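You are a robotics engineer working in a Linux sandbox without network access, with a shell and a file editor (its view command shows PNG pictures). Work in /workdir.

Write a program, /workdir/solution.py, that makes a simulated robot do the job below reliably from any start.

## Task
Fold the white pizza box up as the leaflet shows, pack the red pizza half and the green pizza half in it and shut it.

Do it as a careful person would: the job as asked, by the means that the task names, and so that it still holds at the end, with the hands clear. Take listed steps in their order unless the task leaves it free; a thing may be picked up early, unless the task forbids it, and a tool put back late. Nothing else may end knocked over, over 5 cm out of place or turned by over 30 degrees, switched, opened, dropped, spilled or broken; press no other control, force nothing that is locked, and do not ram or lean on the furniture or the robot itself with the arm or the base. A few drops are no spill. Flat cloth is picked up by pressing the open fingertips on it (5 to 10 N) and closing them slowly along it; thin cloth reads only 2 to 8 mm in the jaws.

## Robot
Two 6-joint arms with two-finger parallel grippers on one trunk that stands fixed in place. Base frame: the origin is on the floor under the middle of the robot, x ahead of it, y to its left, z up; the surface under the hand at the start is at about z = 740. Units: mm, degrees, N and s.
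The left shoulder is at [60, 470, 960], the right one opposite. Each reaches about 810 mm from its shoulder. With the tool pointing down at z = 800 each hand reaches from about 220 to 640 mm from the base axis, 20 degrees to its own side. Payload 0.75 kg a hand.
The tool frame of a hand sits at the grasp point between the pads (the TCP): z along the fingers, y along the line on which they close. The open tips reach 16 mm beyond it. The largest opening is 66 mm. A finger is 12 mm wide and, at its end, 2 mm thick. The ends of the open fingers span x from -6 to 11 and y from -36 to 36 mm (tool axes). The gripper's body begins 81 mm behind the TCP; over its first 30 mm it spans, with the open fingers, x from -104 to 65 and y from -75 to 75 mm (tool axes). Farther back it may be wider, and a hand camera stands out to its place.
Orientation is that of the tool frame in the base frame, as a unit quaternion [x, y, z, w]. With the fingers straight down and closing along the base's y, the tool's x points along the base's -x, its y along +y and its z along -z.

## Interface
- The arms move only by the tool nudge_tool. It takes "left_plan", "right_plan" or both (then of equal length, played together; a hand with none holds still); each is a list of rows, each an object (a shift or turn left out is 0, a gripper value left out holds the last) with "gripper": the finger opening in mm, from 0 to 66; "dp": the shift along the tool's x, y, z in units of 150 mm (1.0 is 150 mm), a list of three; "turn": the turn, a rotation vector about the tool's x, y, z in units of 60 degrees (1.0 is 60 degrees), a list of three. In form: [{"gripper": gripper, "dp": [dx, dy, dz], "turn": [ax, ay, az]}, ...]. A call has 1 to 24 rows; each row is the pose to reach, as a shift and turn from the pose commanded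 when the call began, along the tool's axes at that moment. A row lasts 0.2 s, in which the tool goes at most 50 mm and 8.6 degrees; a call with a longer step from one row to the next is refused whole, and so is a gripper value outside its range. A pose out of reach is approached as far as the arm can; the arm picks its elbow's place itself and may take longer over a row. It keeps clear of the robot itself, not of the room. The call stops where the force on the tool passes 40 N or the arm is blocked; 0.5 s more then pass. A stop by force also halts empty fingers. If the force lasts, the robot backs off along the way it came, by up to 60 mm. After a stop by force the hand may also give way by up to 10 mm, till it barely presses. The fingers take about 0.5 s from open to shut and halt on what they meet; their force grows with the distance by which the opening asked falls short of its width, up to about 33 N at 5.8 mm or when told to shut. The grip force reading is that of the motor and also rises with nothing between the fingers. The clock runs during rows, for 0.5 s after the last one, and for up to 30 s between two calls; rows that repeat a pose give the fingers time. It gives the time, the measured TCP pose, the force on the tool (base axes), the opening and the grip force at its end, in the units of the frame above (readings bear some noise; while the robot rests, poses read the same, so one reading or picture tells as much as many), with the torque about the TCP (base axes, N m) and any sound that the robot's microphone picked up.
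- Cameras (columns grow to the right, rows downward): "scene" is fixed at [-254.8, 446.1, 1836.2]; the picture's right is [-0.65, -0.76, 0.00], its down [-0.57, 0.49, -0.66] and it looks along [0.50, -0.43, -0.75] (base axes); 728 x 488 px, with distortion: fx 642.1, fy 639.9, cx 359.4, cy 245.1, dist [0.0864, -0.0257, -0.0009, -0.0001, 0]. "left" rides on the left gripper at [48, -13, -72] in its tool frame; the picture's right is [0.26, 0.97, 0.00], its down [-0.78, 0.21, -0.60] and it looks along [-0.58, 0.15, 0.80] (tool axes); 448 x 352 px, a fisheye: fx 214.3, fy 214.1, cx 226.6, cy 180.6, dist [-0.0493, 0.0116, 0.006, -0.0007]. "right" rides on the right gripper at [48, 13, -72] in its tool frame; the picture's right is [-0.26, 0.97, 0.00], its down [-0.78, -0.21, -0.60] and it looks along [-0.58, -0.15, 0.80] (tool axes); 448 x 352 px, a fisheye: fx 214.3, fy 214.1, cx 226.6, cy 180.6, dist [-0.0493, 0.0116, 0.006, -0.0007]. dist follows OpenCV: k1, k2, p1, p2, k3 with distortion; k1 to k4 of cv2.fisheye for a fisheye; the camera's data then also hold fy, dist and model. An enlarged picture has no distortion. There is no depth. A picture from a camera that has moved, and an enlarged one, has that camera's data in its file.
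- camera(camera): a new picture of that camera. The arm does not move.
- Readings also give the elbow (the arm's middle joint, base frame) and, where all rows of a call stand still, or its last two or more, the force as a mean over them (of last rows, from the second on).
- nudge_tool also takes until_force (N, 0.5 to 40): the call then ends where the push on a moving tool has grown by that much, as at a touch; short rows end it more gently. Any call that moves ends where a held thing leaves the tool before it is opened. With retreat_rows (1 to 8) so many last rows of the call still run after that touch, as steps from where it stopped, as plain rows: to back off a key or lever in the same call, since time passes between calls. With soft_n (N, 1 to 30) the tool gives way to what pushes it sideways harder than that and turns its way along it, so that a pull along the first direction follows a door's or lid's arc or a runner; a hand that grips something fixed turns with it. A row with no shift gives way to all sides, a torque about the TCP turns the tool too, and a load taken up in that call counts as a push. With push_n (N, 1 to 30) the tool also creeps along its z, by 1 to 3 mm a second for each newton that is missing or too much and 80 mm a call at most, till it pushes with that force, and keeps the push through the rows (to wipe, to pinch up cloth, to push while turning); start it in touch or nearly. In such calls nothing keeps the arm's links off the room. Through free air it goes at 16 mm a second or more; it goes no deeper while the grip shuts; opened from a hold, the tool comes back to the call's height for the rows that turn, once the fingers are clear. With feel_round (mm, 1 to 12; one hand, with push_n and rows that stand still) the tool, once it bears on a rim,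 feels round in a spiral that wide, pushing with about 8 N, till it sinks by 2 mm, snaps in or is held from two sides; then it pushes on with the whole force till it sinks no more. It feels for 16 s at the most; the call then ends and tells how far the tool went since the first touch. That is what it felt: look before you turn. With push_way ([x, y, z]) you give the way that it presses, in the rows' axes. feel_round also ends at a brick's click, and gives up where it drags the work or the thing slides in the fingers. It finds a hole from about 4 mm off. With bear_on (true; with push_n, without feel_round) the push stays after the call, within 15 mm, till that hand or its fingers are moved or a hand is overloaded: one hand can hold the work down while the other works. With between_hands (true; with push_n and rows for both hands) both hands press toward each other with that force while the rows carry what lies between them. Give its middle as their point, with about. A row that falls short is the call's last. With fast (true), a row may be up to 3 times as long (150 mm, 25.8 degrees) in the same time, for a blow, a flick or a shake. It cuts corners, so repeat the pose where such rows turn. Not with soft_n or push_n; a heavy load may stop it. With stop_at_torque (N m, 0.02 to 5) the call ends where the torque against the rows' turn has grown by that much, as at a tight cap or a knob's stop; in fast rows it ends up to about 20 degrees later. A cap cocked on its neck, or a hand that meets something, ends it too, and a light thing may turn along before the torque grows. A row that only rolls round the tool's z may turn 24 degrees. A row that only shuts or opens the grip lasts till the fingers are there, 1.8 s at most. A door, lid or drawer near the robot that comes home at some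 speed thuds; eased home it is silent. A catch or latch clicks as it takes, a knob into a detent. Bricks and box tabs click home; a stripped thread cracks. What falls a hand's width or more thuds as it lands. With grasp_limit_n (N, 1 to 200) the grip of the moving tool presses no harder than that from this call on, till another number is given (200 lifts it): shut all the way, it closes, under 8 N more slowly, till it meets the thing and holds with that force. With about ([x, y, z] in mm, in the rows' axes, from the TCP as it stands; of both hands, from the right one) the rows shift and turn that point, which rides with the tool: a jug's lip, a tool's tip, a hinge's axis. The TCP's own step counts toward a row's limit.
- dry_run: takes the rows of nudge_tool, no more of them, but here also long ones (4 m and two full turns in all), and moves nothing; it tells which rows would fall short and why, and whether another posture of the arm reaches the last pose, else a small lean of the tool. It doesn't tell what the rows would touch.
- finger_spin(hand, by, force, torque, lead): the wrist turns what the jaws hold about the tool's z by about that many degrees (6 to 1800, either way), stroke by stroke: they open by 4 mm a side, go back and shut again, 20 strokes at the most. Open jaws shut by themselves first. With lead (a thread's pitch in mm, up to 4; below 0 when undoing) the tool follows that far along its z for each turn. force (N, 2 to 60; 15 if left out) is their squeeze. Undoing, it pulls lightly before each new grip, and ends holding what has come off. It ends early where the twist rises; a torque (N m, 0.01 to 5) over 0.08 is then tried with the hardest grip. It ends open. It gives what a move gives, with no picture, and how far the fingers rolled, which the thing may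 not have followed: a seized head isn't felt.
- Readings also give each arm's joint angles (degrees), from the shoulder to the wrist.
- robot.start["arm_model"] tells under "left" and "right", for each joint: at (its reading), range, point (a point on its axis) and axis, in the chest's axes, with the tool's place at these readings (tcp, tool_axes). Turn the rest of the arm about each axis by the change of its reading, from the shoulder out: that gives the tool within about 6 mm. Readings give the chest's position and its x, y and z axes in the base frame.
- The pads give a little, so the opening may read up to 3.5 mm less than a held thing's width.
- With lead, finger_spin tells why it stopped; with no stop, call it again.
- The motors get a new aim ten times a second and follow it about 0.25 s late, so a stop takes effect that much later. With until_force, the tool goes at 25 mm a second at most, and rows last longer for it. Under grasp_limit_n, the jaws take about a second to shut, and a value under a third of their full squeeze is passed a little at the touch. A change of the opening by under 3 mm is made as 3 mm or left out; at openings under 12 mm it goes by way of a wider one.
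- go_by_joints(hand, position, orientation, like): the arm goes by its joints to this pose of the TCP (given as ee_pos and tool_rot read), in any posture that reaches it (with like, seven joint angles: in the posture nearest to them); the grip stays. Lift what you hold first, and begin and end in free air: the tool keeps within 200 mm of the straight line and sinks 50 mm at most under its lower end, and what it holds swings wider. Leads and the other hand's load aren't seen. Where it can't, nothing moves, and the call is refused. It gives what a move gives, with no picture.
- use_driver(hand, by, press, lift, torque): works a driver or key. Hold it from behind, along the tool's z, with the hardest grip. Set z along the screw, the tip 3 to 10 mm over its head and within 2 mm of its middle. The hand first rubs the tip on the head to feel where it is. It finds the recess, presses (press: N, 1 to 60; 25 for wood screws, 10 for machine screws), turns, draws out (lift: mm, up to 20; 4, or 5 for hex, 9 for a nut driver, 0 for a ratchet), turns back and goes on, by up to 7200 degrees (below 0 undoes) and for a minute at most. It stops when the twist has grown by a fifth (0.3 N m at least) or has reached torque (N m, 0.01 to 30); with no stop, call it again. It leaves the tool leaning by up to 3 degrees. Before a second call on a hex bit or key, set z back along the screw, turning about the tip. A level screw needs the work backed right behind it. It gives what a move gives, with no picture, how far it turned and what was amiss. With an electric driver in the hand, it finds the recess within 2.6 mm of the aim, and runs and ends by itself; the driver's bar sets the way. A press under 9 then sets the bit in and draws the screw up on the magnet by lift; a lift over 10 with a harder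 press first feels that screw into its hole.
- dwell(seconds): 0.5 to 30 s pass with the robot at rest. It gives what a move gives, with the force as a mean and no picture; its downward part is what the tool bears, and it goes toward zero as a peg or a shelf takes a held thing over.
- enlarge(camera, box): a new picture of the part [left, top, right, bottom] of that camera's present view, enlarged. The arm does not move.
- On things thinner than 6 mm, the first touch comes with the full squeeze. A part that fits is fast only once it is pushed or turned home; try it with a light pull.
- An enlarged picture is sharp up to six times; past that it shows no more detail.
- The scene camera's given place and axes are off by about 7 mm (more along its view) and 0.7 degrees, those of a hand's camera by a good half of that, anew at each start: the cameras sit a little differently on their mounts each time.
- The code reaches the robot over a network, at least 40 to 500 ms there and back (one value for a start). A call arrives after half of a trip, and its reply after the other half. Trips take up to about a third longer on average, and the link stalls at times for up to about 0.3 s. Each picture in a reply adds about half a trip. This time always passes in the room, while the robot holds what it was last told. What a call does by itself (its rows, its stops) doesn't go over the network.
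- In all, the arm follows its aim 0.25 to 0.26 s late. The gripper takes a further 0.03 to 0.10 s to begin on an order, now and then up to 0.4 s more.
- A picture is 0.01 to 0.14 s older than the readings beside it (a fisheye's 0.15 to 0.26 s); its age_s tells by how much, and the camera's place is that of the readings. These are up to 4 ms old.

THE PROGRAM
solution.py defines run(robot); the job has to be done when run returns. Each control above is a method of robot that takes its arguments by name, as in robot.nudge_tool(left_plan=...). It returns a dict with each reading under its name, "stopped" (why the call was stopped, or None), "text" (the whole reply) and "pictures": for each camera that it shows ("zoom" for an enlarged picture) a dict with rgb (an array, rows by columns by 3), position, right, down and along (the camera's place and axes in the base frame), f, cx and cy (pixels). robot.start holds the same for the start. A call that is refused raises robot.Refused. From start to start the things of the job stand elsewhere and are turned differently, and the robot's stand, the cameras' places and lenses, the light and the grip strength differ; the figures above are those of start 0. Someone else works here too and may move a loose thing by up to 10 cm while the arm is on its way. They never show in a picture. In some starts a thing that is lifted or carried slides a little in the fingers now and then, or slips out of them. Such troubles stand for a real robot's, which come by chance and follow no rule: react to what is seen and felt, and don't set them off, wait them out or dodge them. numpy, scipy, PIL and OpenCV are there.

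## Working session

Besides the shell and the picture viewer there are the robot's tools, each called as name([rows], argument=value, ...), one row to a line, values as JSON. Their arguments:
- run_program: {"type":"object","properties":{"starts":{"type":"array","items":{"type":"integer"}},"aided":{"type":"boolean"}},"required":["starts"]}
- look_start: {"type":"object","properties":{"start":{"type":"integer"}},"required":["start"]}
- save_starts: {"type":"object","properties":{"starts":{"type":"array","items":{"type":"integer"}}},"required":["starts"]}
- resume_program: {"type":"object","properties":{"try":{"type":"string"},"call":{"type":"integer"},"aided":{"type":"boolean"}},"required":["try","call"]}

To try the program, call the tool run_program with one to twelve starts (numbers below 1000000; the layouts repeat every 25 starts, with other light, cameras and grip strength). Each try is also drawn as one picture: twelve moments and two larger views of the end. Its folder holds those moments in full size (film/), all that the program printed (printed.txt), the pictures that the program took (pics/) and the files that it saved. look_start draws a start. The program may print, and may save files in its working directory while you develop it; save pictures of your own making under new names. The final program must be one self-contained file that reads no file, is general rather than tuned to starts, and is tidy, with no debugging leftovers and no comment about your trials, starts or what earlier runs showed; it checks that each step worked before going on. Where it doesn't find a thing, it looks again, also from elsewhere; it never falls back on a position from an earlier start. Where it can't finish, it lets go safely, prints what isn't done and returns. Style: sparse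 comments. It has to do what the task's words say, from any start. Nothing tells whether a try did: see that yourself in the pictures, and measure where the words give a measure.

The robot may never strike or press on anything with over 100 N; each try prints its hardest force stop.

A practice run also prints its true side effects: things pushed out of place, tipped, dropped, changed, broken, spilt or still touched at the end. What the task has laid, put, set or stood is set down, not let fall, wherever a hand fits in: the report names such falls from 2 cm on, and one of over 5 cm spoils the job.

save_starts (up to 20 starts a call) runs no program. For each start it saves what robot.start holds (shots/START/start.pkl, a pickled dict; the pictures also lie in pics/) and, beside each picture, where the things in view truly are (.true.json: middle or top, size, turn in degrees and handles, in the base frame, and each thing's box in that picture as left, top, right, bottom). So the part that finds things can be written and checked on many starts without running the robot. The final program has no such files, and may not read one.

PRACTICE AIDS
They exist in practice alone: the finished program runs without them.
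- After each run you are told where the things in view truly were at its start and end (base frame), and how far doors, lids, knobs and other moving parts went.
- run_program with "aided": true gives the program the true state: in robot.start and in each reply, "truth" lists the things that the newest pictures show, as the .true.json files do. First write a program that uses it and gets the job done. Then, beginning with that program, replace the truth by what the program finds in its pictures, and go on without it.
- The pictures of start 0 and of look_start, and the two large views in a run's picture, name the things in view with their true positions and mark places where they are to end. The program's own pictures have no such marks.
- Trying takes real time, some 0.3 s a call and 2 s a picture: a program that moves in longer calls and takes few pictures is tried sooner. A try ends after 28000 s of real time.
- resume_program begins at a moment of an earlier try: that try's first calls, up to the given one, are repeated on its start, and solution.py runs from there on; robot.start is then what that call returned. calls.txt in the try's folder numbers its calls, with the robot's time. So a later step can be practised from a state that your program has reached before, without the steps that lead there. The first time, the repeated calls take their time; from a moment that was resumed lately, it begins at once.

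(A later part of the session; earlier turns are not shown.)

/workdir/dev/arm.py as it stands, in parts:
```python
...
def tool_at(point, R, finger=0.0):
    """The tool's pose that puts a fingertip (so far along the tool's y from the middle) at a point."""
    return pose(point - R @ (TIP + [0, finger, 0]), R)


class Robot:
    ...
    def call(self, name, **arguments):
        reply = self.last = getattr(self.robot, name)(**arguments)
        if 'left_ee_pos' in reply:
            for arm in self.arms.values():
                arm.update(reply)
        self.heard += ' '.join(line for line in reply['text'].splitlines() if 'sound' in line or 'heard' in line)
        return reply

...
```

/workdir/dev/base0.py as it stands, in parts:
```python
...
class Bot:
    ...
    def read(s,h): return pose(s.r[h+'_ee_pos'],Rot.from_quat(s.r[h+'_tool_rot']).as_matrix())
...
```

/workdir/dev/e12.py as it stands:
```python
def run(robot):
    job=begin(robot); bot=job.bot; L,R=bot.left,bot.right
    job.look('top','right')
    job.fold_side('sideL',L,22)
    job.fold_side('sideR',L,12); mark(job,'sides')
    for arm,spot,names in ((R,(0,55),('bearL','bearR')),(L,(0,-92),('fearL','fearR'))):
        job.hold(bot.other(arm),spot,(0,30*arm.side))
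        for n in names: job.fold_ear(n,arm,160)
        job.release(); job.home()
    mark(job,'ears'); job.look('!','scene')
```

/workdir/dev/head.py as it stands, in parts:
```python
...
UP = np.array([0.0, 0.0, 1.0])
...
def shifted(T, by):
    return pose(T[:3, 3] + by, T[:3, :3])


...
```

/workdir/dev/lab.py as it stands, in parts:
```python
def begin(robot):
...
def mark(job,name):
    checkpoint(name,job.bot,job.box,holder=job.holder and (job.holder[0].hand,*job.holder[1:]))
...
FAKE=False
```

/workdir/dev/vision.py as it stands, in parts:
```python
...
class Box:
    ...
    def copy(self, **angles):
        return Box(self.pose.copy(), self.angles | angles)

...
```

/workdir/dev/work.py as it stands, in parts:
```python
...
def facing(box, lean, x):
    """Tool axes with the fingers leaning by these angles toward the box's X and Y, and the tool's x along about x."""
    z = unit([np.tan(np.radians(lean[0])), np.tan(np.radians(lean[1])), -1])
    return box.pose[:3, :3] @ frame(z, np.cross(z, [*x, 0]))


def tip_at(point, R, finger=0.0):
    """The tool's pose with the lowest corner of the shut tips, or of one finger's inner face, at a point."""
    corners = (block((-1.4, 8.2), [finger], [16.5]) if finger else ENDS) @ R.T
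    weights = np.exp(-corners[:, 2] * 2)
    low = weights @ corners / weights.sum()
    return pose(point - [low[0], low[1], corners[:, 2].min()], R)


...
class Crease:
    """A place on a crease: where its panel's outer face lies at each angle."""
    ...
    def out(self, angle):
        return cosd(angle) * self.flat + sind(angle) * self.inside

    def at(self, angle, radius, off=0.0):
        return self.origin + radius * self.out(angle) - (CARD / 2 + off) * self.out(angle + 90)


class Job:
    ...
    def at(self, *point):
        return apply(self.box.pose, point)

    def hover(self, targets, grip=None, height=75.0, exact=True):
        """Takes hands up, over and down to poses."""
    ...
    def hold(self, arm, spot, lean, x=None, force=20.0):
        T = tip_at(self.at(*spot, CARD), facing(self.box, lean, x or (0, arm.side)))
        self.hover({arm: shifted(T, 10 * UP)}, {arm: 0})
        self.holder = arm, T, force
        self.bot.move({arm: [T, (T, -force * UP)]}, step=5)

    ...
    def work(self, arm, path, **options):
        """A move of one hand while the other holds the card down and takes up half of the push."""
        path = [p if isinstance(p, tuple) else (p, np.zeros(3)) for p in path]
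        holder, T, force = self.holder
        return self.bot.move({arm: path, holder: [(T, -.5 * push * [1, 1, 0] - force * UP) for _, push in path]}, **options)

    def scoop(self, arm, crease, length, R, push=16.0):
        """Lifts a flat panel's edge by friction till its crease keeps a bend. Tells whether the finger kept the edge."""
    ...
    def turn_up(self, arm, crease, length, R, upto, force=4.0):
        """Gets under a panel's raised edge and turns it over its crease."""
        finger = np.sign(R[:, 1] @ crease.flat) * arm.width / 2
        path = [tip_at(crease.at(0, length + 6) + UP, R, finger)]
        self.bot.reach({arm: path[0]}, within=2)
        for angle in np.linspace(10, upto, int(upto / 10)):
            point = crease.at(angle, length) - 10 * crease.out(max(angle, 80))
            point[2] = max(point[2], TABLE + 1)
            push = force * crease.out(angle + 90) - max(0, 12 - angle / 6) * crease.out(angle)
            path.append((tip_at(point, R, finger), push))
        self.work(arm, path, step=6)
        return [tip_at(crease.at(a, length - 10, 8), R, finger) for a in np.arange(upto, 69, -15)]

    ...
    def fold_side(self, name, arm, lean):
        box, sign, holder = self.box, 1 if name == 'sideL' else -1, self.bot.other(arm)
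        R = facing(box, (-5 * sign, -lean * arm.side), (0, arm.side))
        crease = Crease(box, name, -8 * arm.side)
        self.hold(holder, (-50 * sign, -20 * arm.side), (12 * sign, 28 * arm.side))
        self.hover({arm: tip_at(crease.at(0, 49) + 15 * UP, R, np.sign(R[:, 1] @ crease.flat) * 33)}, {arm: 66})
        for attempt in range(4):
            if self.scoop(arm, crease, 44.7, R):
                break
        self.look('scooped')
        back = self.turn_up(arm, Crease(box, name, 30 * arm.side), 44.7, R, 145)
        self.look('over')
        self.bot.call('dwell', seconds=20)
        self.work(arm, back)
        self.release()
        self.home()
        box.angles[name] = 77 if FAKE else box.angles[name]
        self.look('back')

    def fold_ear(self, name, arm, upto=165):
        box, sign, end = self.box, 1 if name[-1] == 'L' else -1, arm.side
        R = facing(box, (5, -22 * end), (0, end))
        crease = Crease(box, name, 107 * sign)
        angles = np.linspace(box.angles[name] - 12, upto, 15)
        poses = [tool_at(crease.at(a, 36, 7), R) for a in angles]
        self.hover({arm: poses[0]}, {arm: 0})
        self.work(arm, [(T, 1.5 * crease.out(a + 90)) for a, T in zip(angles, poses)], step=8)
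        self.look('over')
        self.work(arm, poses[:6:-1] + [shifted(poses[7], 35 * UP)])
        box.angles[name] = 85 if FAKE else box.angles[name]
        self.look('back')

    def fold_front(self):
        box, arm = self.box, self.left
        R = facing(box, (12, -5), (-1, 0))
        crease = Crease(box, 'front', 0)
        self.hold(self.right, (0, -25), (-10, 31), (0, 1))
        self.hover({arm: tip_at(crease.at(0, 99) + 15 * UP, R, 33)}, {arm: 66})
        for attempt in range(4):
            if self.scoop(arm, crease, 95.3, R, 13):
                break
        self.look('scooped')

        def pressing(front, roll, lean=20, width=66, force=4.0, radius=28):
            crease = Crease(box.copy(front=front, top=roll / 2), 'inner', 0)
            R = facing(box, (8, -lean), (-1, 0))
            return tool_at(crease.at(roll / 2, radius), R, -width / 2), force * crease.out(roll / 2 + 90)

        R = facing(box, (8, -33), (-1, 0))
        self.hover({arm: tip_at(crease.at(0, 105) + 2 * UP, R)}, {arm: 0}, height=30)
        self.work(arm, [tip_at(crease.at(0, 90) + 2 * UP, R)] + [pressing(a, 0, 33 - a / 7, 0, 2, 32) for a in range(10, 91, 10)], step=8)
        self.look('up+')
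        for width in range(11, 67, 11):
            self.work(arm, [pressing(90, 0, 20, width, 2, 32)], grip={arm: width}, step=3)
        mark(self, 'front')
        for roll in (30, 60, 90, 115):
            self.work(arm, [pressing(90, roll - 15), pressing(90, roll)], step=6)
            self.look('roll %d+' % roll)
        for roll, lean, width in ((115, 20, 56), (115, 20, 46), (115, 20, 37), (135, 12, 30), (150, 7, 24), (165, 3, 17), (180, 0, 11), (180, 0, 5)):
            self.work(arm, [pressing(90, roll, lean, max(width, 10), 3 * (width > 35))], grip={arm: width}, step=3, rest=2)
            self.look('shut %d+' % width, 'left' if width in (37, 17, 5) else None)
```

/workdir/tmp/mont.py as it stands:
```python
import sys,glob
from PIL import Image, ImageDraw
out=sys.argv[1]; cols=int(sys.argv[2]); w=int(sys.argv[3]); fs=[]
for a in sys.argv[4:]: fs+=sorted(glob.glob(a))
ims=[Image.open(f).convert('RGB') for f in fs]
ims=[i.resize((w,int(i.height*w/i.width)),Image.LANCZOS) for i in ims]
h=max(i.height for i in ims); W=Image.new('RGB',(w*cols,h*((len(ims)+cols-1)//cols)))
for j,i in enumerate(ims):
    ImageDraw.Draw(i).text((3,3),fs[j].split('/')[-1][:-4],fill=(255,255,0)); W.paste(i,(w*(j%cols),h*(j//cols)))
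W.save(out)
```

resume_program(try="029_start9", call=129, aided=true)

```text
start 9: the program ran to its end; ended at 365 s after 76 calls; force stops 2, the hardest at 50 N; side effects: none; picture: runs/030_start9/film.png
truly, at the start (base frame, mm): white pizza box middle [383.0, 38.0, 741.0], turned 174.0 degrees; red pizza half middle [574.0, 71.0, 756.0], turned 92.0 degrees; white pizza box inside top [383.0, 36.0, 743.0], turned 174.0 degrees; green pizza half middle [576.0, -19.0, 756.0], turned -88.0 degrees; white pizza box lid middle [364.0, -139.0, 741.0], turned to 0.0 degrees (shut 90.0, open 0.0); white pizza box lid flap middle [355.0, -221.0, 741.0], turned to 0.0 degrees (shut 90.0, open 0.0); white pizza box left lid wing middle [452.0, -152.0, 741.0], turned to 0.0 degrees (shut 90.0, open 0.0); white pizza box right front ear middle [295.0, 142.0, 741.0], turned to -0.0 degrees (shut 90.0, open 0.0); white pizza box right lid wing middle [275.0, -132.0, 741.0], turned to 0.0 degrees (shut 90.0, open 0.0); white pizza box back wall middle [373.0, -53.0, 741.0], turned to -0.0 degrees (shut 90.0, open 0.0); white pizza box front wall middle [393.0, 129.0, 741.0], turned to -0.0 degrees (shut 90.0, open 0.0); white pizza box wall top middle [396.0, 155.0, 741.0], turned to -0.0 degrees (shut 90.0, open 0.0); white pizza box right side middle [284.0, 49.0, 741.0], turned to -0.0 degrees (shut 90.0, open 0.0); white pizza box inner wall middle [399.0, 180.0, 741.0], turned to 0.0 degrees (shut 90.0, open 0.0); white pizza box left back ear middle [471.0, -63.0, 741.0], turned to 0.0 degrees (shut 90.0, open 0.0); white pizza box right back ear middle [275.0, -42.0, 741.0], turned to 0.0 degrees (shut 90.0, open 0.0)
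truly, at the end (base frame, mm): white pizza box middle [371.0, 49.0, 742.0], turned -178.0 degrees; red pizza half middle [574.0, 71.0, 756.0], turned 92.0 degrees; white pizza box inside top [371.0, 48.0, 743.0], turned -178.0 degrees; green pizza half middle [576.0, -19.0, 756.0], turned -88.0 degrees; white pizza box inner wall middle [368.0, 140.0, 808.0], turned to 8.7 degrees (shut 90.0, open 0.0); white pizza box wall top middle [368.0, 143.0, 783.0], turned to 31.7 degrees (shut 90.0, open 0.0); white pizza box front wall middle [369.0, 131.0, 760.0], turned to 56.8 degrees (shut 90.0, open 0.0); white pizza box right front ear middle [314.0, 118.0, 770.0], turned to 81.3 degrees (shut 90.0, open 0.0); white pizza box left front ear middle [424.0, 122.0, 770.0], turned to 78.8 degrees (shut 90.0, open 0.0); white pizza box lid middle [376.0, -129.0, 742.0], turned to -0.1 degrees (shut 90.0, open 0.0); white pizza box left back ear middle [431.0, -22.0, 769.0], turned to 73.6 degrees (shut 90.0, open 0.0); white pizza box right back ear middle [315.0, -23.0, 769.0], turned to 79.9 degrees (shut 90.0, open 0.0); white pizza box back wall middle [374.0, -42.0, 742.0], turned to 0.1 degrees (shut 90.0, open 0.0); white pizza box right lid wing middle [288.0, -134.0, 742.0], turned to 0.0 degrees (shut 90.0, open 0.0); white pizza box left lid wing middle [465.0, -129.0, 742.0], turned to 0.0 degrees (shut 90.0, open 0.0); white pizza box lid flap middle [379.0, -211.0, 741.0], turned to 0.0 degrees (shut 90.0, open 0.0)
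truly, parts that move: white pizza box lid turns from 90 (shut) to 0 (open) degrees: 0 at the start, -0.1 to 0.1 on the way, -0.1 at the end; white pizza box lid flap turns from 90 (shut) to 0 (open) degrees: 0 at the start, 0 to 0 on the way, 0 at the end; white pizza box left lid wing turns from 90 (shut) to 0 (open) degrees: 0 at the start, 0 to 0 on the way, 0 at the end; white pizza box right front ear turns from 90 (shut) to 0 (open) degrees: -0 at the start, -7.7 to 158.7 on the way, 81.3 at the end; white pizza box right lid wing turns from 90 (shut) to 0 (open) degrees: 0 at the start, 0 to 0 on the way, 0 at the end; white pizza box back wall turns from 90 (shut) to 0 (open) degrees: -0 at the start, -0 to 0.1 on the way, 0.1 at the end; white pizza box front wall turns from 90 (shut) to 0 (open) degrees: -0 at the start, -0 to 98.6 on the way, 56.8 at the end; white pizza box wall top turns from 90 (shut) to 0 (open) degrees: -0 at the start, -0 to 59 on the way, 31.7 at the end
4.1 66.4] F[-5.  6.  4.] w66 | r [  1.4 -20.    5.6] F[ 2. -2. 17.] w0 
roll 60+ | box [0. 0.] -0 front=96.6 top=34.5 inner=12.2 sideR=72.5 fearL=111.4 fearR=115.4 | l [-2.1 71.2 56.7] F[-5.  8.  5.] w66 | r [  1.5 -20.    5.6] F[ 4.  2. 17.] w0 
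roll 90+ | box [0. 0.] -0 front=98.0 top=49.6 inner=15.0 sideL=74.1 fearL=123.8 fearR=125.6 | l [-1.5 65.  46.6] F[-7.  8. 14.] w66 | r [  1.9 -19.9   5.6] F[ 2.  1. 25.] w0 
roll 115+ | box [0. 0.] -0 top=50.7 inner=17.7 sideL=75.1 sideR=74.2 fearL=126.2 fearR=128.1 | l [-0.8 63.5 44.8] F[-10.  11.  30.] w66 | r [  2.2 -20.2   5.6] F[ 2.  4. 17.] w0 
shut 56+ | box [0. 0.] -0 top=52.5 inner=18.9 sideL=76.1 sideR=75.4 fearL=128.1 fearR=129.8 | l [-0.9 58.6 45.2] F[-13.  15.  26.] w55 | r [  2.2 -20.3   5.7] F[ 7.  4. 17.] w0 
shut 46+ | box [0. 0.] -0 top=54.1 sideL=76.7 sideR=76.3 fearL=129.6 fearR=130.9 | l [-0.8 53.7 46.2] F[-13.  15.  25.] w45 | r [  2.3 -20.3   5.6] F[-6. -9. 25.] w0 
shut 37+ | box [0. 0.] -0 top=55.4 fearL=131.0 fearR=132.9 | l [-0.8 49.9 47.2] F[-12.  15.  24.] w37 | r [  2.4 -20.4   5.5] F[-4. -8. 24.] w0 
shut 30+ | box [ 1. -0.] -0  | l [-0.6 48.4 49.6] F[-14.  18.  29.] w32 | r [  2.5 -20.5   5.5] F[-4. -6. 25.] w0 
stopped: stopped in row 3 (left hand): the force on the tool passed its limit at 44 N (the readings are from after the stop); the commanded pose is now the measured one
shut 24+ | box [-0. -1.] -0 inner=17.0 sideL=75.7 fearR=136.3 | l [-0.7 48.3 51.6] F[ 0. -0.  4.] w23 | r [  1.4 -20.4   6.1] F[2. 2. 0.] w0 
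shut 17+ | box [0. 0.] -0 front=98.6 inner=15.1 sideR=74.5 fearR=134.4 | l [ 1.  46.8 52.7] F[-14.  16.  28.] w15 | r [  2.7 -18.9   5.5] F[ 2.  1. 16.] w0 
shut 11+ | box [0. 0.] -0 top=56.5 fearL=133.6 fearR=135.1 | l [ 0.9 44.3 52.9] F[-12.  12.  27.] w11 | r [  2.7 -18.8   5.5] F[-3. -5. 16.] w0 
shut 5+ | box [0. 0.] -0 top=57.3 sideR=75.7 fearL=134.4 | l [ 0.8 41.8 52.7] F[-5.  0. 26.] w5 | r [  2.7 -18.7   5.5] F[-0. -2. 17.] w0 
stopped: stopped in row 2 (left hand): the force on the tool passed its limit at 50 N (the readings are from after the stop); the commanded pose is now the measured one
open+ | box [ 1. -1.] -0 front=94.7 top=59.0 inner=16.6 fearL=129.0 fearR=129.3 | l [ 1.1 50.2 53.1] F[ 1. -1.  2.] w18 | r [  3.  -19.2   5.9] F[-0.  0.  3.] w0 
! | box [0. 0.] -0 front=56.8 top=31.7 inner=8.7 sideR=75.9 fearL=78.8 fearR=81.3 bearL=73.6 bearR=79.9 
! | box [0. 0.] -0 front=56.8 top=31.7 inner=8.7 sideR=75.9 fearL=78.8 fearR=81.3 bearL=73.6 bearR=79.9
```

```bash
cd /workdir && head -12 runs/030_start9/printed.txt | cut -c1-200; ls runs/030_start9/pics/*.png runs/030_start9/film; python3 tmp/mont.py tmp/a.png 3 560 'runs/030_start9/pics/00[1-6]*.png'
```

```text
top | box [ 1. -0.] -0  
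scoop [-1.2  0.6] 24 -18.8 46.3 slip 5.6
scoop [-2.8  1.2] 24 -21.2 45.1 slip 7.1
scoop [-3.3  0.6] 24 -22.9 45.6 slip 8.0
scoop [-4.2  1. ] 24 -24.9 44.6 slip 9.6
scooped | box [-0.1 -2. ] -0 front=3.6 top=9.2 
up+ | box [0. 0.] -0 front=78.4 top=20.0 inner=7.6 fearL=84.9 fearR=85.6 | l [-1.2 70.2 85.4] F[-5.  8.  2.] w0 | r [  1.3 -20.1   5.6] F[-5. -8. 22.] w0 
roll 30+ | box [0. 0.] -0 front=93.7 top=18.9 inner=6.4 fearL=100.4 fearR=102.5 | l [-2.2 84.1 66.4] F[-5.  6.  4.] w66 | r [  1.4 -20.    5.6] F[ 2. -2. 17.] w0 
roll 60+ | box [0. 0.] -0 front=96.6 top=34.5 inner=12.2 sideR=72.5 fearL=111.4 fearR=115.4 | l [-2.1 71.2 56.7] F[-5.  8.  5.] w66 | r [  1.5 -20.    5.6] F[ 4.  2. 17.] w0 
roll 90+ | box [0. 0.] -0 front=98.0 top=49.6 inner=15.0 sideL=74.1 fearL=123.8 fearR=125.6 | l [-1.5 65.  46.6] F[-7.  8. 14.] w66 | r [  1.9 -19.9   5.6] F[ 2.  1. 25.] w0 
roll 115+ | box [0. 0.] -0 top=50.7 inner=17.7 sideL=75.1 sideR=74.2 fearL=126.2 fearR=128.1 | l [-0.8 63.5 44.8] F[-10.  11.  30.] w66 | r [  2.2 -20.2   5.6] F[ 2.  4. 17.] w0 
shut 56+ | box [0. 0.] -0 top=52.5 inner=18.9 sideL=76.1 sideR=75.4 fearL=128.1 fearR=129.8 | l [-0.9 58.6 45.2] F[-13.  15.  26.] w55 | r [  2.2 -20.3   5.7] F[ 7.  4. 17.] w0 
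runs/030_start9/pics/161_left.png
runs/030_start9/pics/225_left.png
runs/030_start9/pics/229_left.png
runs/030_start9/pics/232_left.png
runs/030_start9/pics/243_left.png
runs/030_start9/pics/244_right.png

runs/030_start9/film:
00_50s.png
01_67s.png
02_81s.png
03_117s.png
04_132s.png
05_169s.png
06_188s.png
07_223s.png
08_248s.png
09_294s.png
10_328s.png
11_365s.pngTraceback (most recent call last):
  File "/workdir/tmp/mont.py", line 7, in <module>
    h=max(i.height for i in ims); W=Image.new('RGB',(w*cols,h*((len(ims)+cols-1)//cols)))
ValueError: max() iterable argument is empty
```

View /workdir/tmp/a.png

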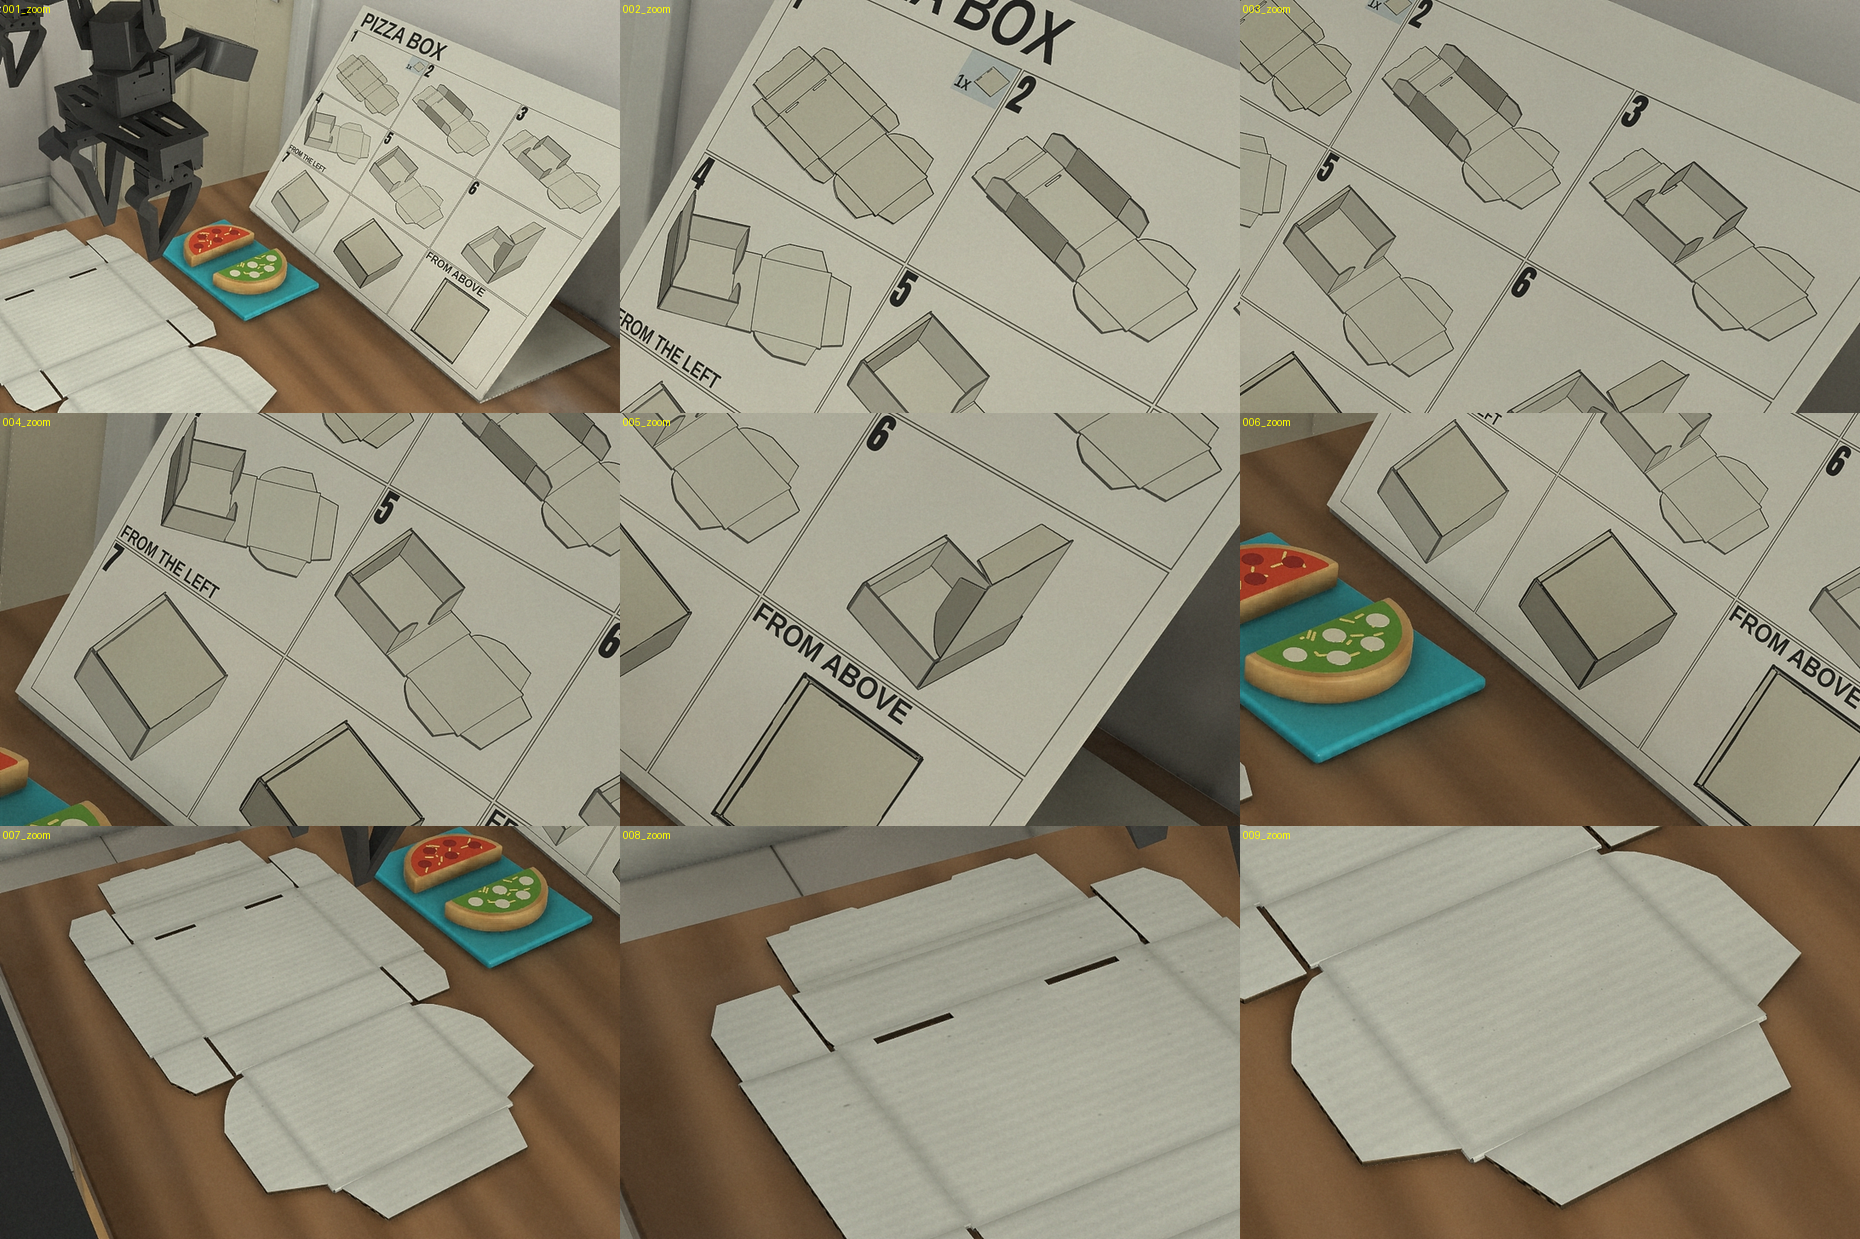

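```bash
cd /workdir && python3 tmp/mont.py tmp/b.png 3 448 runs/030_start9/pics/{161,225,243,244}*.png runs/030_start9/film/1[01]*.png
```

```text
(no output)
```

View /workdir/tmp/b.png

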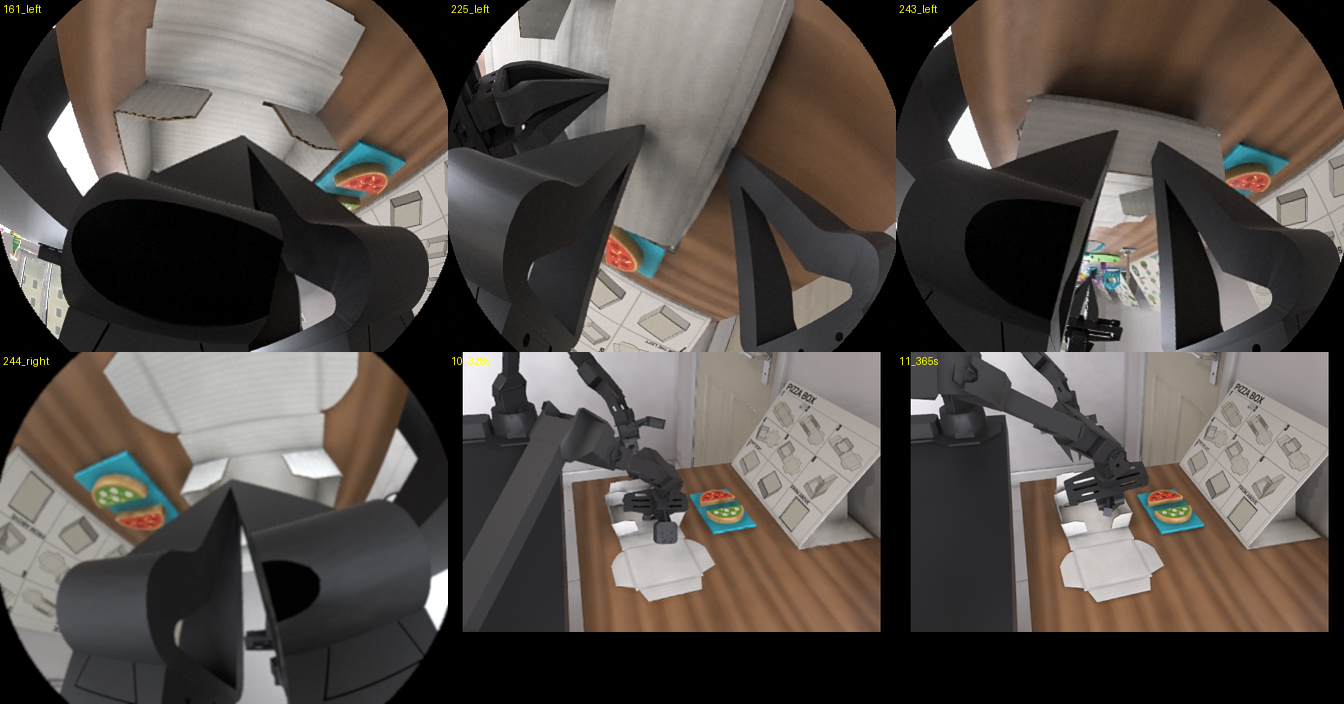

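```bash
cd /workdir
cat > dev/e14.py <<'E'
def run(robot):
    job=begin(robot); bot=job.bot; box=job.box; L,R=bot.left,bot.right
    job.look('top','right')
    Rr=facing(box,(5,-12),(0,1)); crease=Crease(box,'sideR',-8); f=np.sign(Rr[:,1]@crease.flat)*33
    job.hold(R,(50,-20),(-12,28))
    job.hover({L:tip_at(crease.at(0,49)+15*UP,Rr,f)},{L:66})
    job.scoop(L,crease,44.7,Rr); crease=Crease(box,'sideR',30)
    job.turn_up(L,crease,44.7,Rr,130); job.look('130+')
    P=lambda a,off=0,r=35:tip_at(crease.at(a,r,off),Rr,f)
    def free(a): job.work(L,[P(b,8) for b in np.arange(a,74,-15)]); job.look('   free')
    for a,F,t in ((130,6,2),(130,6,4),(130,6,10),(130,6,25),(150,10,8),(165,14,8),(175,18,8)):
        job.work(L,[(P(b),F*crease.out(b+90)) for b in np.linspace(90,a,6)],step=8); job.look('%d+'%a)
        bot.call('dwell',seconds=t); job.look('   dwell %d'%t); free(a)
    mark(job,'over')
    Rr=facing(box,(-10,-12),(0,1)); job.hover({L:tip_at(crease.at(115,36),Rr)},{L:0})
    a0=box.angles['sideR']
    for d in (5,10,15,20,30):
        job.work(L,[tip_at(crease.at(a0-d,36,-9),Rr)],step=4); job.look('back %d+'%d)
        job.work(L,[tip_at(crease.at(115,36),Rr)]); job.look('   free')
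E
./mk @028/placed work dbg lab e14; python3 fake.py
```

```text
028_start9 [['39', '50.8', 's', 'dwell']]
  ** run:1005 gap 7 dummy-rail
mark over
```

resume_program(try="028_start9", call=39, aided=true)

```text
start 9: the program ran to its end; ended at 201 s after 52 calls; force stops 0; side effects: pizza box is still touched; picture: runs/031_start9/film.png
truly, at the start (base frame, mm): white pizza box middle [383.0, 38.0, 741.0], turned 174.0 degrees; red pizza half middle [574.0, 71.0, 756.0], turned 92.0 degrees; white pizza box inside top [383.0, 36.0, 743.0], turned 174.0 degrees; green pizza half middle [576.0, -19.0, 756.0], turned -88.0 degrees; white pizza box lid middle [364.0, -139.0, 741.0], turned to 0.0 degrees (shut 90.0, open 0.0); white pizza box lid flap middle [355.0, -221.0, 741.0], turned to 0.0 degrees (shut 90.0, open 0.0); white pizza box left lid wing middle [452.0, -152.0, 741.0], turned to 0.0 degrees (shut 90.0, open 0.0); white pizza box right front ear middle [295.0, 142.0, 741.0], turned to -0.0 degrees (shut 90.0, open 0.0); white pizza box right lid wing middle [275.0, -132.0, 741.0], turned to 0.0 degrees (shut 90.0, open 0.0); white pizza box back wall middle [373.0, -53.0, 741.0], turned to -0.0 degrees (shut 90.0, open 0.0); white pizza box front wall middle [393.0, 129.0, 741.0], turned to -0.0 degrees (shut 90.0, open 0.0); white pizza box wall top middle [396.0, 155.0, 741.0], turned to -0.0 degrees (shut 90.0, open 0.0); white pizza box right side middle [284.0, 49.0, 741.0], turned to -0.0 degrees (shut 90.0, open 0.0); white pizza box inner wall middle [399.0, 180.0, 741.0], turned to 0.0 degrees (shut 90.0, open 0.0); white pizza box left back ear middle [471.0, -63.0, 741.0], turned to 0.0 degrees (shut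 90.0, open 0.0); white pizza box right back ear middle [275.0, -42.0, 741.0], turned to 0.0 degrees (shut 90.0, open 0.0)
truly, at the end (base frame, mm): white pizza box middle [371.0, 48.0, 741.0], turned 180.0 degrees; red pizza half middle [574.0, 71.0, 756.0], turned 92.0 degrees; white pizza box inside top [371.0, 46.0, 743.0], turned 180.0 degrees; green pizza half middle [576.0, -19.0, 756.0], turned -88.0 degrees; white pizza box right side middle [290.0, 48.0, 764.0], turned to 80.4 degrees (shut 90.0, open 0.0); white pizza box left side middle [470.0, 47.0, 742.0], turned to 1.4 degrees (shut 90.0, open 0.0); white pizza box right front ear middle [277.0, 139.0, 761.0], turned to -28.4 degrees (shut 90.0, open 0.0); white pizza box left back ear middle [469.0, -44.0, 742.0], turned to 0.1 degrees (shut 90.0, open 0.0); white pizza box back wall middle [370.0, -44.0, 742.0], turned to 0.0 degrees (shut 90.0, open 0.0); white pizza box front wall middle [371.0, 139.0, 742.0], turned to 0.1 degrees (shut 90.0, open 0.0); white pizza box wall top middle [371.0, 165.0, 742.0], turned to 0.1 degrees (shut 90.0, open 0.0); white pizza box right back ear middle [277.0, -39.0, 761.0], turned to -32.3 degrees (shut 90.0, open 0.0); white pizza box left front ear middle [470.0, 142.0, 742.0], turned to 0.0 degrees (shut 90.0, open 0.0); white pizza box inner wall middle [371.0, 191.0, 742.0], turned to -0.0 degrees (shut 90.0, open 0.0); toy serving board middle [575.0, 26.0, 744.0], turned -88.0 degrees; white pizza box left lid wing middle [459.0, -134.0, 742.0], turned to 0.1 degrees (shut 90.0, open 0.0)
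truly, parts that move: white pizza box lid turns from 90 (shut) to 0 (open) degrees: 0 at the start, 0 to 0 on the way, -0 at the end; white pizza box lid flap turns from 90 (shut) to 0 (open) degrees: 0 at the start, 0 to 0 on the way, 0 at the end; white pizza box left lid wing turns from 90 (shut) to 0 (open) degrees: 0 at the start, 0 to 0.1 on the way, 0.1 at the end; white pizza box right front ear turns from 90 (shut) to 0 (open) degrees: -0 at the start, -63.1 to -0 on the way, -28.4 at the end; white pizza box right lid wing turns from 90 (shut) to 0 (open) degrees: 0 at the start, 0 to 0 on the way, 0 at the end; white pizza box back wall turns from 90 (shut) to 0 (open) degrees: -0 at the start, -0 to 0.5 on the way, 0 at the end; white pizza box front wall turns from 90 (shut) to 0 (open) degrees: -0 at the start, -0 to 0.1 on the way, 0.1 at the end; white pizza box wall top turns from 90 (shut) to 0 (open) degrees: -0 at the start, -0 to 0.1 on the way, 0.1 at the end
top | box [0. 0.] -0  
scoop [-0.2  0.1] 24 -5.1 20.7 slip -0.1
130+ | box [2. 0.] -0 sideR=122.5 | l [-24.8  24.3  33.8] F[-6.  4.  6.] w66 | r [ 50.3 -15.7   4.9] F[-6. -5. 19.] w0 
130+ | box [0. 0.] -0 sideR=131.2 | l [-21.4  27.   32.1] F[-8.  5.  4.] w66 | r [ 48.2 -15.7   5. ] F[-4. -5. 18.] w0 
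   dwell 2 | box [0. 0.] -0 sideR=131.9 
   free | box [0. 0.] -0 sideR=73.7 
130+ | box [0. 0.] -0 sideR=131.7 | l [-20.7  28.9  32.5] F[-6.  6.  4.] w66 | r [ 48.1 -15.8   5. ] F[-3. -6. 21.] w0 
   dwell 4 | box [-1. -0.] -0  
   free | box [0. 0.] -0 sideR=77.6 
130+ | box [0. 0.] -0 sideR=130.6 | l [-21.1  29.2  32.2] F[-8.  4.  4.] w66 | r [ 48.9 -15.9   5. ] F[-4. -6. 21.] w0 
   dwell 10 | box [0. 0.] -0  
   free | box [0. 0.] -0 sideR=77.7 
130+ | box [0. 0.] -0 sideR=131.3 | l [-20.8  28.7  32. ] F[-8.  6.  3.] w66 | r [ 48.6 -16.1   5. ] F[-0.  0. 21.] w0 
   dwell 25 | box [0. 0.] -1 sideR=132.0 
   free | box [0. 0.] 0 sideR=78.5 
150+ | box [0. 0.] 0 sideR=144.1 fearR=-17.7 bearR=-17.7 | l [-12.3  30.9  27.9] F[-11.  12.  22.] w66 | r [ 48.9 -15.3   4.8] F[ 1. -1. 20.] w0 
   dwell 8 | box [0. 0.] 0 sideR=155.9 fearR=-63.1 bearR=-63.0 
   free | box [0. 0.] 0 sideR=92.4 fearR=-33.9 bearR=-33.9 
165+ | box [0. 0.] 0  | l [-9.6 38.6  4.9] F[-8. 11. 14.] w66 | r [ 48.8 -15.2   4.9] F[ 3.  2. 19.] w0 
   dwell 8 | box [0. 0.] 0  
   free | box [-1. -0.] 1 tilt 1 z 743.0 sideL=1.5 sideR=71.7 fearR=-30.4 
175+ | box [0. 0.] -0 sideR=80.7 fearR=-29.5 bearR=-33.3 | l [-7.1 42.9  5. ] F[-8. 17. 29.] w66 | r [ 48.9 -15.3   4.8] F[ 7.  6. 19.] w0 
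   dwell 8 | box [0. 0.] 1  
   free | box [0. 0.] 0 tilt 1 z 743.0 sideR=75.6 
back 5+ | box [0. 0.] 0 sideR=80.3 | l [-79.9  27.   38.3] F[ 8. -7. -4.] w0 | r [ 48.7 -16.1   4.9] F[-2. -1. 19.] w0 
   free | box [0. 0.] 0  
back 10+ | box [0. 0.] 0  | l [-80.1  27.4  38.4] F[ 8. -7. -4.] w0 | r [ 48.7 -16.1   4.9] F[ 3.  3. 18.] w0 
   free | box [0. 0.] 0  
back 15+ | box [0. 0.] 0 sideR=79.4 | l [-80.4  28.2  38.6] F[ 9. -7. -3.] w0 | r [ 48.6 -16.1   5. ] F[ 0. -0. 20.] w0 
   free | box [0. 0.] 0 sideR=80.6 
back 20+ | box [0. 0.] 0 sideR=77.3 | l [-81.5  29.1  37.2] F[10. -7.  1.] w0 | r [ 48.7 -15.9   5.1] F[ 1. -0. 20.] w0 
   free | box [0. 0.] 0 sideR=80.7 
back 30+ | box [0. 0.] 0 tilt 1 z 743.0 sideR=74.2 | l [-82.8  28.6  36.4] F[11. -7.  0.] w0 | r [ 48.4 -16.1   5.3] F[ 6.  7. 18.] w0 
   free | box [0. 0.] 0 sideR=80.4
```

```bash
cd /workdir
python3 - <<'E'
s=open('/workdir/dev/work.py').read()
s=s.replace("push = force * crease.out(angle + 90) - max","push = (force + max(0, angle - 125) / 4) * crease.out(angle + 90) - max")
s=s.replace("44.7, R, 145)","44.7, R, 153)").replace("seconds=20)","seconds=10)\n        self.look('held')")
a=s.index("    def fold_ear"); b=s.index("    def fold_front")
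s=s[:a]+'''    def fold_ear(self, name, arm, upto=150):
        box, sign, end = self.box, 1 if name[-1] == 'L' else -1, arm.side
        crease = Crease(box, name, 88 * sign)
        angles = np.linspace(box.angles[name] - 12, upto, 16)
        poses = [tool_at(crease.at(a, 38, np.interp(a, (60, 100), (12, 3))),
                         facing(box, (sign * np.interp(a, (0, 130), (-5, 18)), -25 * end), (0, end))) for a in angles]
        self.hover({arm: poses[0]}, {arm: 0})
        self.work(arm, [(T, 3 * crease.out(a + 90)) for a, T in zip(angles, poses)], step=8)
        self.bot.call('dwell', seconds=5)
        self.look('over+')
        self.work(arm, poses[:7:-1] + [shifted(poses[8], 50 * UP)])
        box.angles[name] = 85 if FAKE else box.angles[name]
        self.look('back')

'''+s[b:]
s=s.replace("""            crease = Crease(box.copy(front=front, top=roll / 2), 'inner', 0)""","""            top = min(.75 * roll, 92)
            crease = Crease(box.copy(front=front, top=top), 'inner', 0)""").replace("crease.at(roll / 2, radius), R, -width / 2), force * crease.out(roll / 2 + 90)","crease.at(roll - top, radius), R, -width / 2), force * crease.out(roll - top + 90)")
s=s.replace("            if self.scoop(arm, crease, 95.3, R, 13):\n                break\n","            self.scoop(arm, crease, 95.3, R, 10)\n            break\n")
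open('/workdir/dev/work.py','w').write(s)
E
sed -i 's/job.fold_ear(n,arm,160)/job.fold_ear(n,arm)/; s/(R,(0,55),/(R,(0,60),/' dev/e12.py; sed -i "s/= 77 if FAKE/= 90 if FAKE/" dev/work.py
./mk @028/placed work dbg lab e12; python3 fake.py
```

```text
028_start9 [['39', '50.8', 's', 'dwell']]
mark sides
  ** fold_ear:864<run:1004 gap 4 dummy-dummy
  ** fold_ear:867<run:1004 gap 4 dummy-dummy
  ** fold_ear:864<run:1004 gap 4 dummy-dummy
  ** fold_ear:867<run:1004 gap 4 dummy-dummy
mark ears
```

resume_program(try="028_start9", call=39, aided=true)

```text
start 9: the program ran to its end; ended at 265 s after 112 calls; force stops 1, the hardest at 40 N; side effects: none; picture: runs/032_start9/film.png
truly, at the start (base frame, mm): white pizza box middle [383.0, 38.0, 741.0], turned 174.0 degrees; red pizza half middle [574.0, 71.0, 756.0], turned 92.0 degrees; white pizza box inside top [383.0, 36.0, 743.0], turned 174.0 degrees; green pizza half middle [576.0, -19.0, 756.0], turned -88.0 degrees; white pizza box lid middle [364.0, -139.0, 741.0], turned to 0.0 degrees (shut 90.0, open 0.0); white pizza box lid flap middle [355.0, -221.0, 741.0], turned to 0.0 degrees (shut 90.0, open 0.0); white pizza box left lid wing middle [452.0, -152.0, 741.0], turned to 0.0 degrees (shut 90.0, open 0.0); white pizza box right front ear middle [295.0, 142.0, 741.0], turned to -0.0 degrees (shut 90.0, open 0.0); white pizza box right lid wing middle [275.0, -132.0, 741.0], turned to 0.0 degrees (shut 90.0, open 0.0); white pizza box back wall middle [373.0, -53.0, 741.0], turned to -0.0 degrees (shut 90.0, open 0.0); white pizza box front wall middle [393.0, 129.0, 741.0], turned to -0.0 degrees (shut 90.0, open 0.0); white pizza box wall top middle [396.0, 155.0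, 741.0], turned to -0.0 degrees (shut 90.0, open 0.0); white pizza box right side middle [284.0, 49.0, 741.0], turned to -0.0 degrees (shut 90.0, open 0.0); white pizza box inner wall middle [399.0, 180.0, 741.0], turned to 0.0 degrees (shut 90.0, open 0.0); white pizza box left back ear middle [471.0, -63.0, 741.0], turned to 0.0 degrees (shut 90.0, open 0.0); white pizza box right back ear middle [275.0, -42.0, 741.0], turned to 0.0 degrees (shut 90.0, open 0.0)
truly, at the end (base frame, mm): white pizza box middle [384.0, 66.0, 742.0], turned -169.0 degrees; red pizza half middle [575.0, 73.0, 756.0], turned 92.0 degrees; white pizza box inside top [384.0, 65.0, 743.0], turned -169.0 degrees; green pizza half middle [578.0, -17.0, 756.0], turned -88.0 degrees; white pizza box right front ear middle [279.0, 138.0, 765.0], turned to -29.7 degrees (shut 90.0, open 0.0); white pizza box lid middle [417.0, -109.0, 741.0], turned to 0.0 degrees (shut 90.0, open 0.0); white pizza box inner wall middle [357.0, 207.0, 742.0], turned to 0.8 degrees (shut 90.0, open 0.0); white pizza box wall top middle [362.0, 182.0, 742.0], turned to -0.0 degrees (shut 90.0, open 0.0); white pizza box front wall middle [367.0, 156.0, 742.0], turned to -0.4 degrees (shut 90.0, open 0.0); white pizza box right lid wing middle [330.0, -128.0, 742.0], turned to 0.1 degrees (shut 90.0, open 0.0); white pizza box right back ear middle [329.0, -37.0, 764.0], turned to 4.2 degrees (shut 90.0, open 0.0); white pizza box lid flap middle [433.0, -189.0, 742.0], turned to 0.9 degrees (shut 90.0, open 0.0); white pizza box back wall middle [401.0, -24.0, 741.0], turned to 0.1 degrees (shut 90.0, open 0.0); white pizza box left lid wing middle [505.0, -95.0, 742.0], turned to 0.1 degrees (shut 90.0, open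 0.0); white pizza box right side middle [310.0, 52.0, 764.0], turned to 93.3 degrees (shut 90.0, open 0.0); white pizza box left back ear middle [478.0, -9.0, 764.0], turned to 0.4 degrees (shut 90.0, open 0.0)
truly, parts that move: white pizza box lid turns from 90 (shut) to 0 (open) degrees: 0 at the start, -0.1 to 9.9 on the way, 0 at the end; white pizza box lid flap turns from 90 (shut) to 0 (open) degrees: 0 at the start, 0 to 0.9 on the way, 0.9 at the end; white pizza box left lid wing turns from 90 (shut) to 0 (open) degrees: 0 at the start, 0 to 0.1 on the way, 0.1 at the end; white pizza box right front ear turns from 90 (shut) to 0 (open) degrees: -0 at the start, -68.3 to -0 on the way, -29.7 at the end; white pizza box right lid wing turns from 90 (shut) to 0 (open) degrees: 0 at the start, 0 to 0.1 on the way, 0.1 at the end; white pizza box back wall turns from 90 (shut) to 0 (open) degrees: -0 at the start, -13.2 to 0.2 on the way, 0.1 at the end; white pizza box front wall turns from 90 (shut) to 0 (open) degrees: -0 at the start, -0.8 to 3.3 on the way, -0.4 at the end; white pizza box wall top turns from 90 (shut) to 0 (open) degrees: -0 at the start, -0 to 0.4 on the way, -0 at the end
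top | box [0. 0.] -0  
scoop [3.4 1.3] 24 -2.1 12.5 slip 3.7
scoop [3.4 1.3] 32 -4.5 19.6 slip 3.4
scooped | box [-0.  2.] 1 sideL=6.1 
over | box [-4.  4.] 3 sideL=139.3 fearL=-8.2 bearL=-8.1 
held | box [0. 0.] -0 sideL=143.6 fearL=-20.9 bearL=-20.9 
back | box [0.1 1. ] -0 fearL=-8.2 bearL=-8.2 
scoop [0.3 0.2] 24 -3.5 18.3 slip -0.1
scoop [0.3 0.2] 32 -9.1 27.3 slip 0.1
scooped | box [ 1.  -0.1] -0 sideL=80.5 sideR=13.9 
over | box [0. 0.] -0 sideR=145.4 fearR=-21.8 bearR=-21.8 
held | box [0. 0.] -0 sideR=157.5 fearR=-68.3 bearR=-68.3 
back | box [-0.1 -1. ] -0 fearR=-37.8 bearR=-37.8 
  !! close 4 dummy dummy
over+ | box [-1.   0.1] -0 front=1.1 sideL=133.7 sideR=93.5 | l [-0.  56.4  4.7] F[ 0.  2. 26.] w0 | r [ 65.7 -40.7  18.5] F[-6. -8.  4.] w0 
  !! close 4 dummy dummy
back | box [-2.  -0.9] -2 sideL=86.7 bearL=2.0 
  !! close 0 rail platform
  !! close 0 rail platform
  !! close 0 rail platform
  !! close 0 rail platform
  !! close 0 rail platform
stopped: stopped in row 24 (right hand): the force on the tool passed its limit at 40 N (the readings are from after the stop); the commanded pose is now the measured one
over+ | box [23.3 15.6] 9 tilt 3 z 745.0 front=3.1 back=-12.7 lid=9.5 sideL=85.0 sideR=115.8 bearR=27.7 | l [14.  69.6  5.6] F[0. 0. 1.] w0 | r [-37.1 -77.   10.6] F[1. 2. 0.] w0 
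back | box [3.6 3.4] -1 front=1.1 sideR=93.7 bearR=4.2 
over+ | box [-4.6 -3.3] 1 inner=1.0 sideL=126.6 | l [64.2 34.8 22. ] F[-5.  8.  3.] w0 | r [ -0.2 -86.6   5. ] F[ 1. -3. 23.] w0 
back | box [-2.   0.3] 1 sideL=86.1 fearL=2.0 
  !! close 0 rail platform
  !! close 0 rail platform
  !! close 0 rail platform
  !! close 0 rail platform
  !! close 0 rail platform
over+ | box [0. 0.] 0 sideL=85.1 | l [-128.1   58.1   16. ] F[-0.  8.  5.] w0 | r [  2.9 -83.6   5. ] F[ 3.  4. 16.] w0 
back | box [-1.2 -0.8] 0 fearR=-30.3 
! | box [-0.4 -2. ] 0 sideR=93.3 fearR=-29.7 bearR=4.2
```

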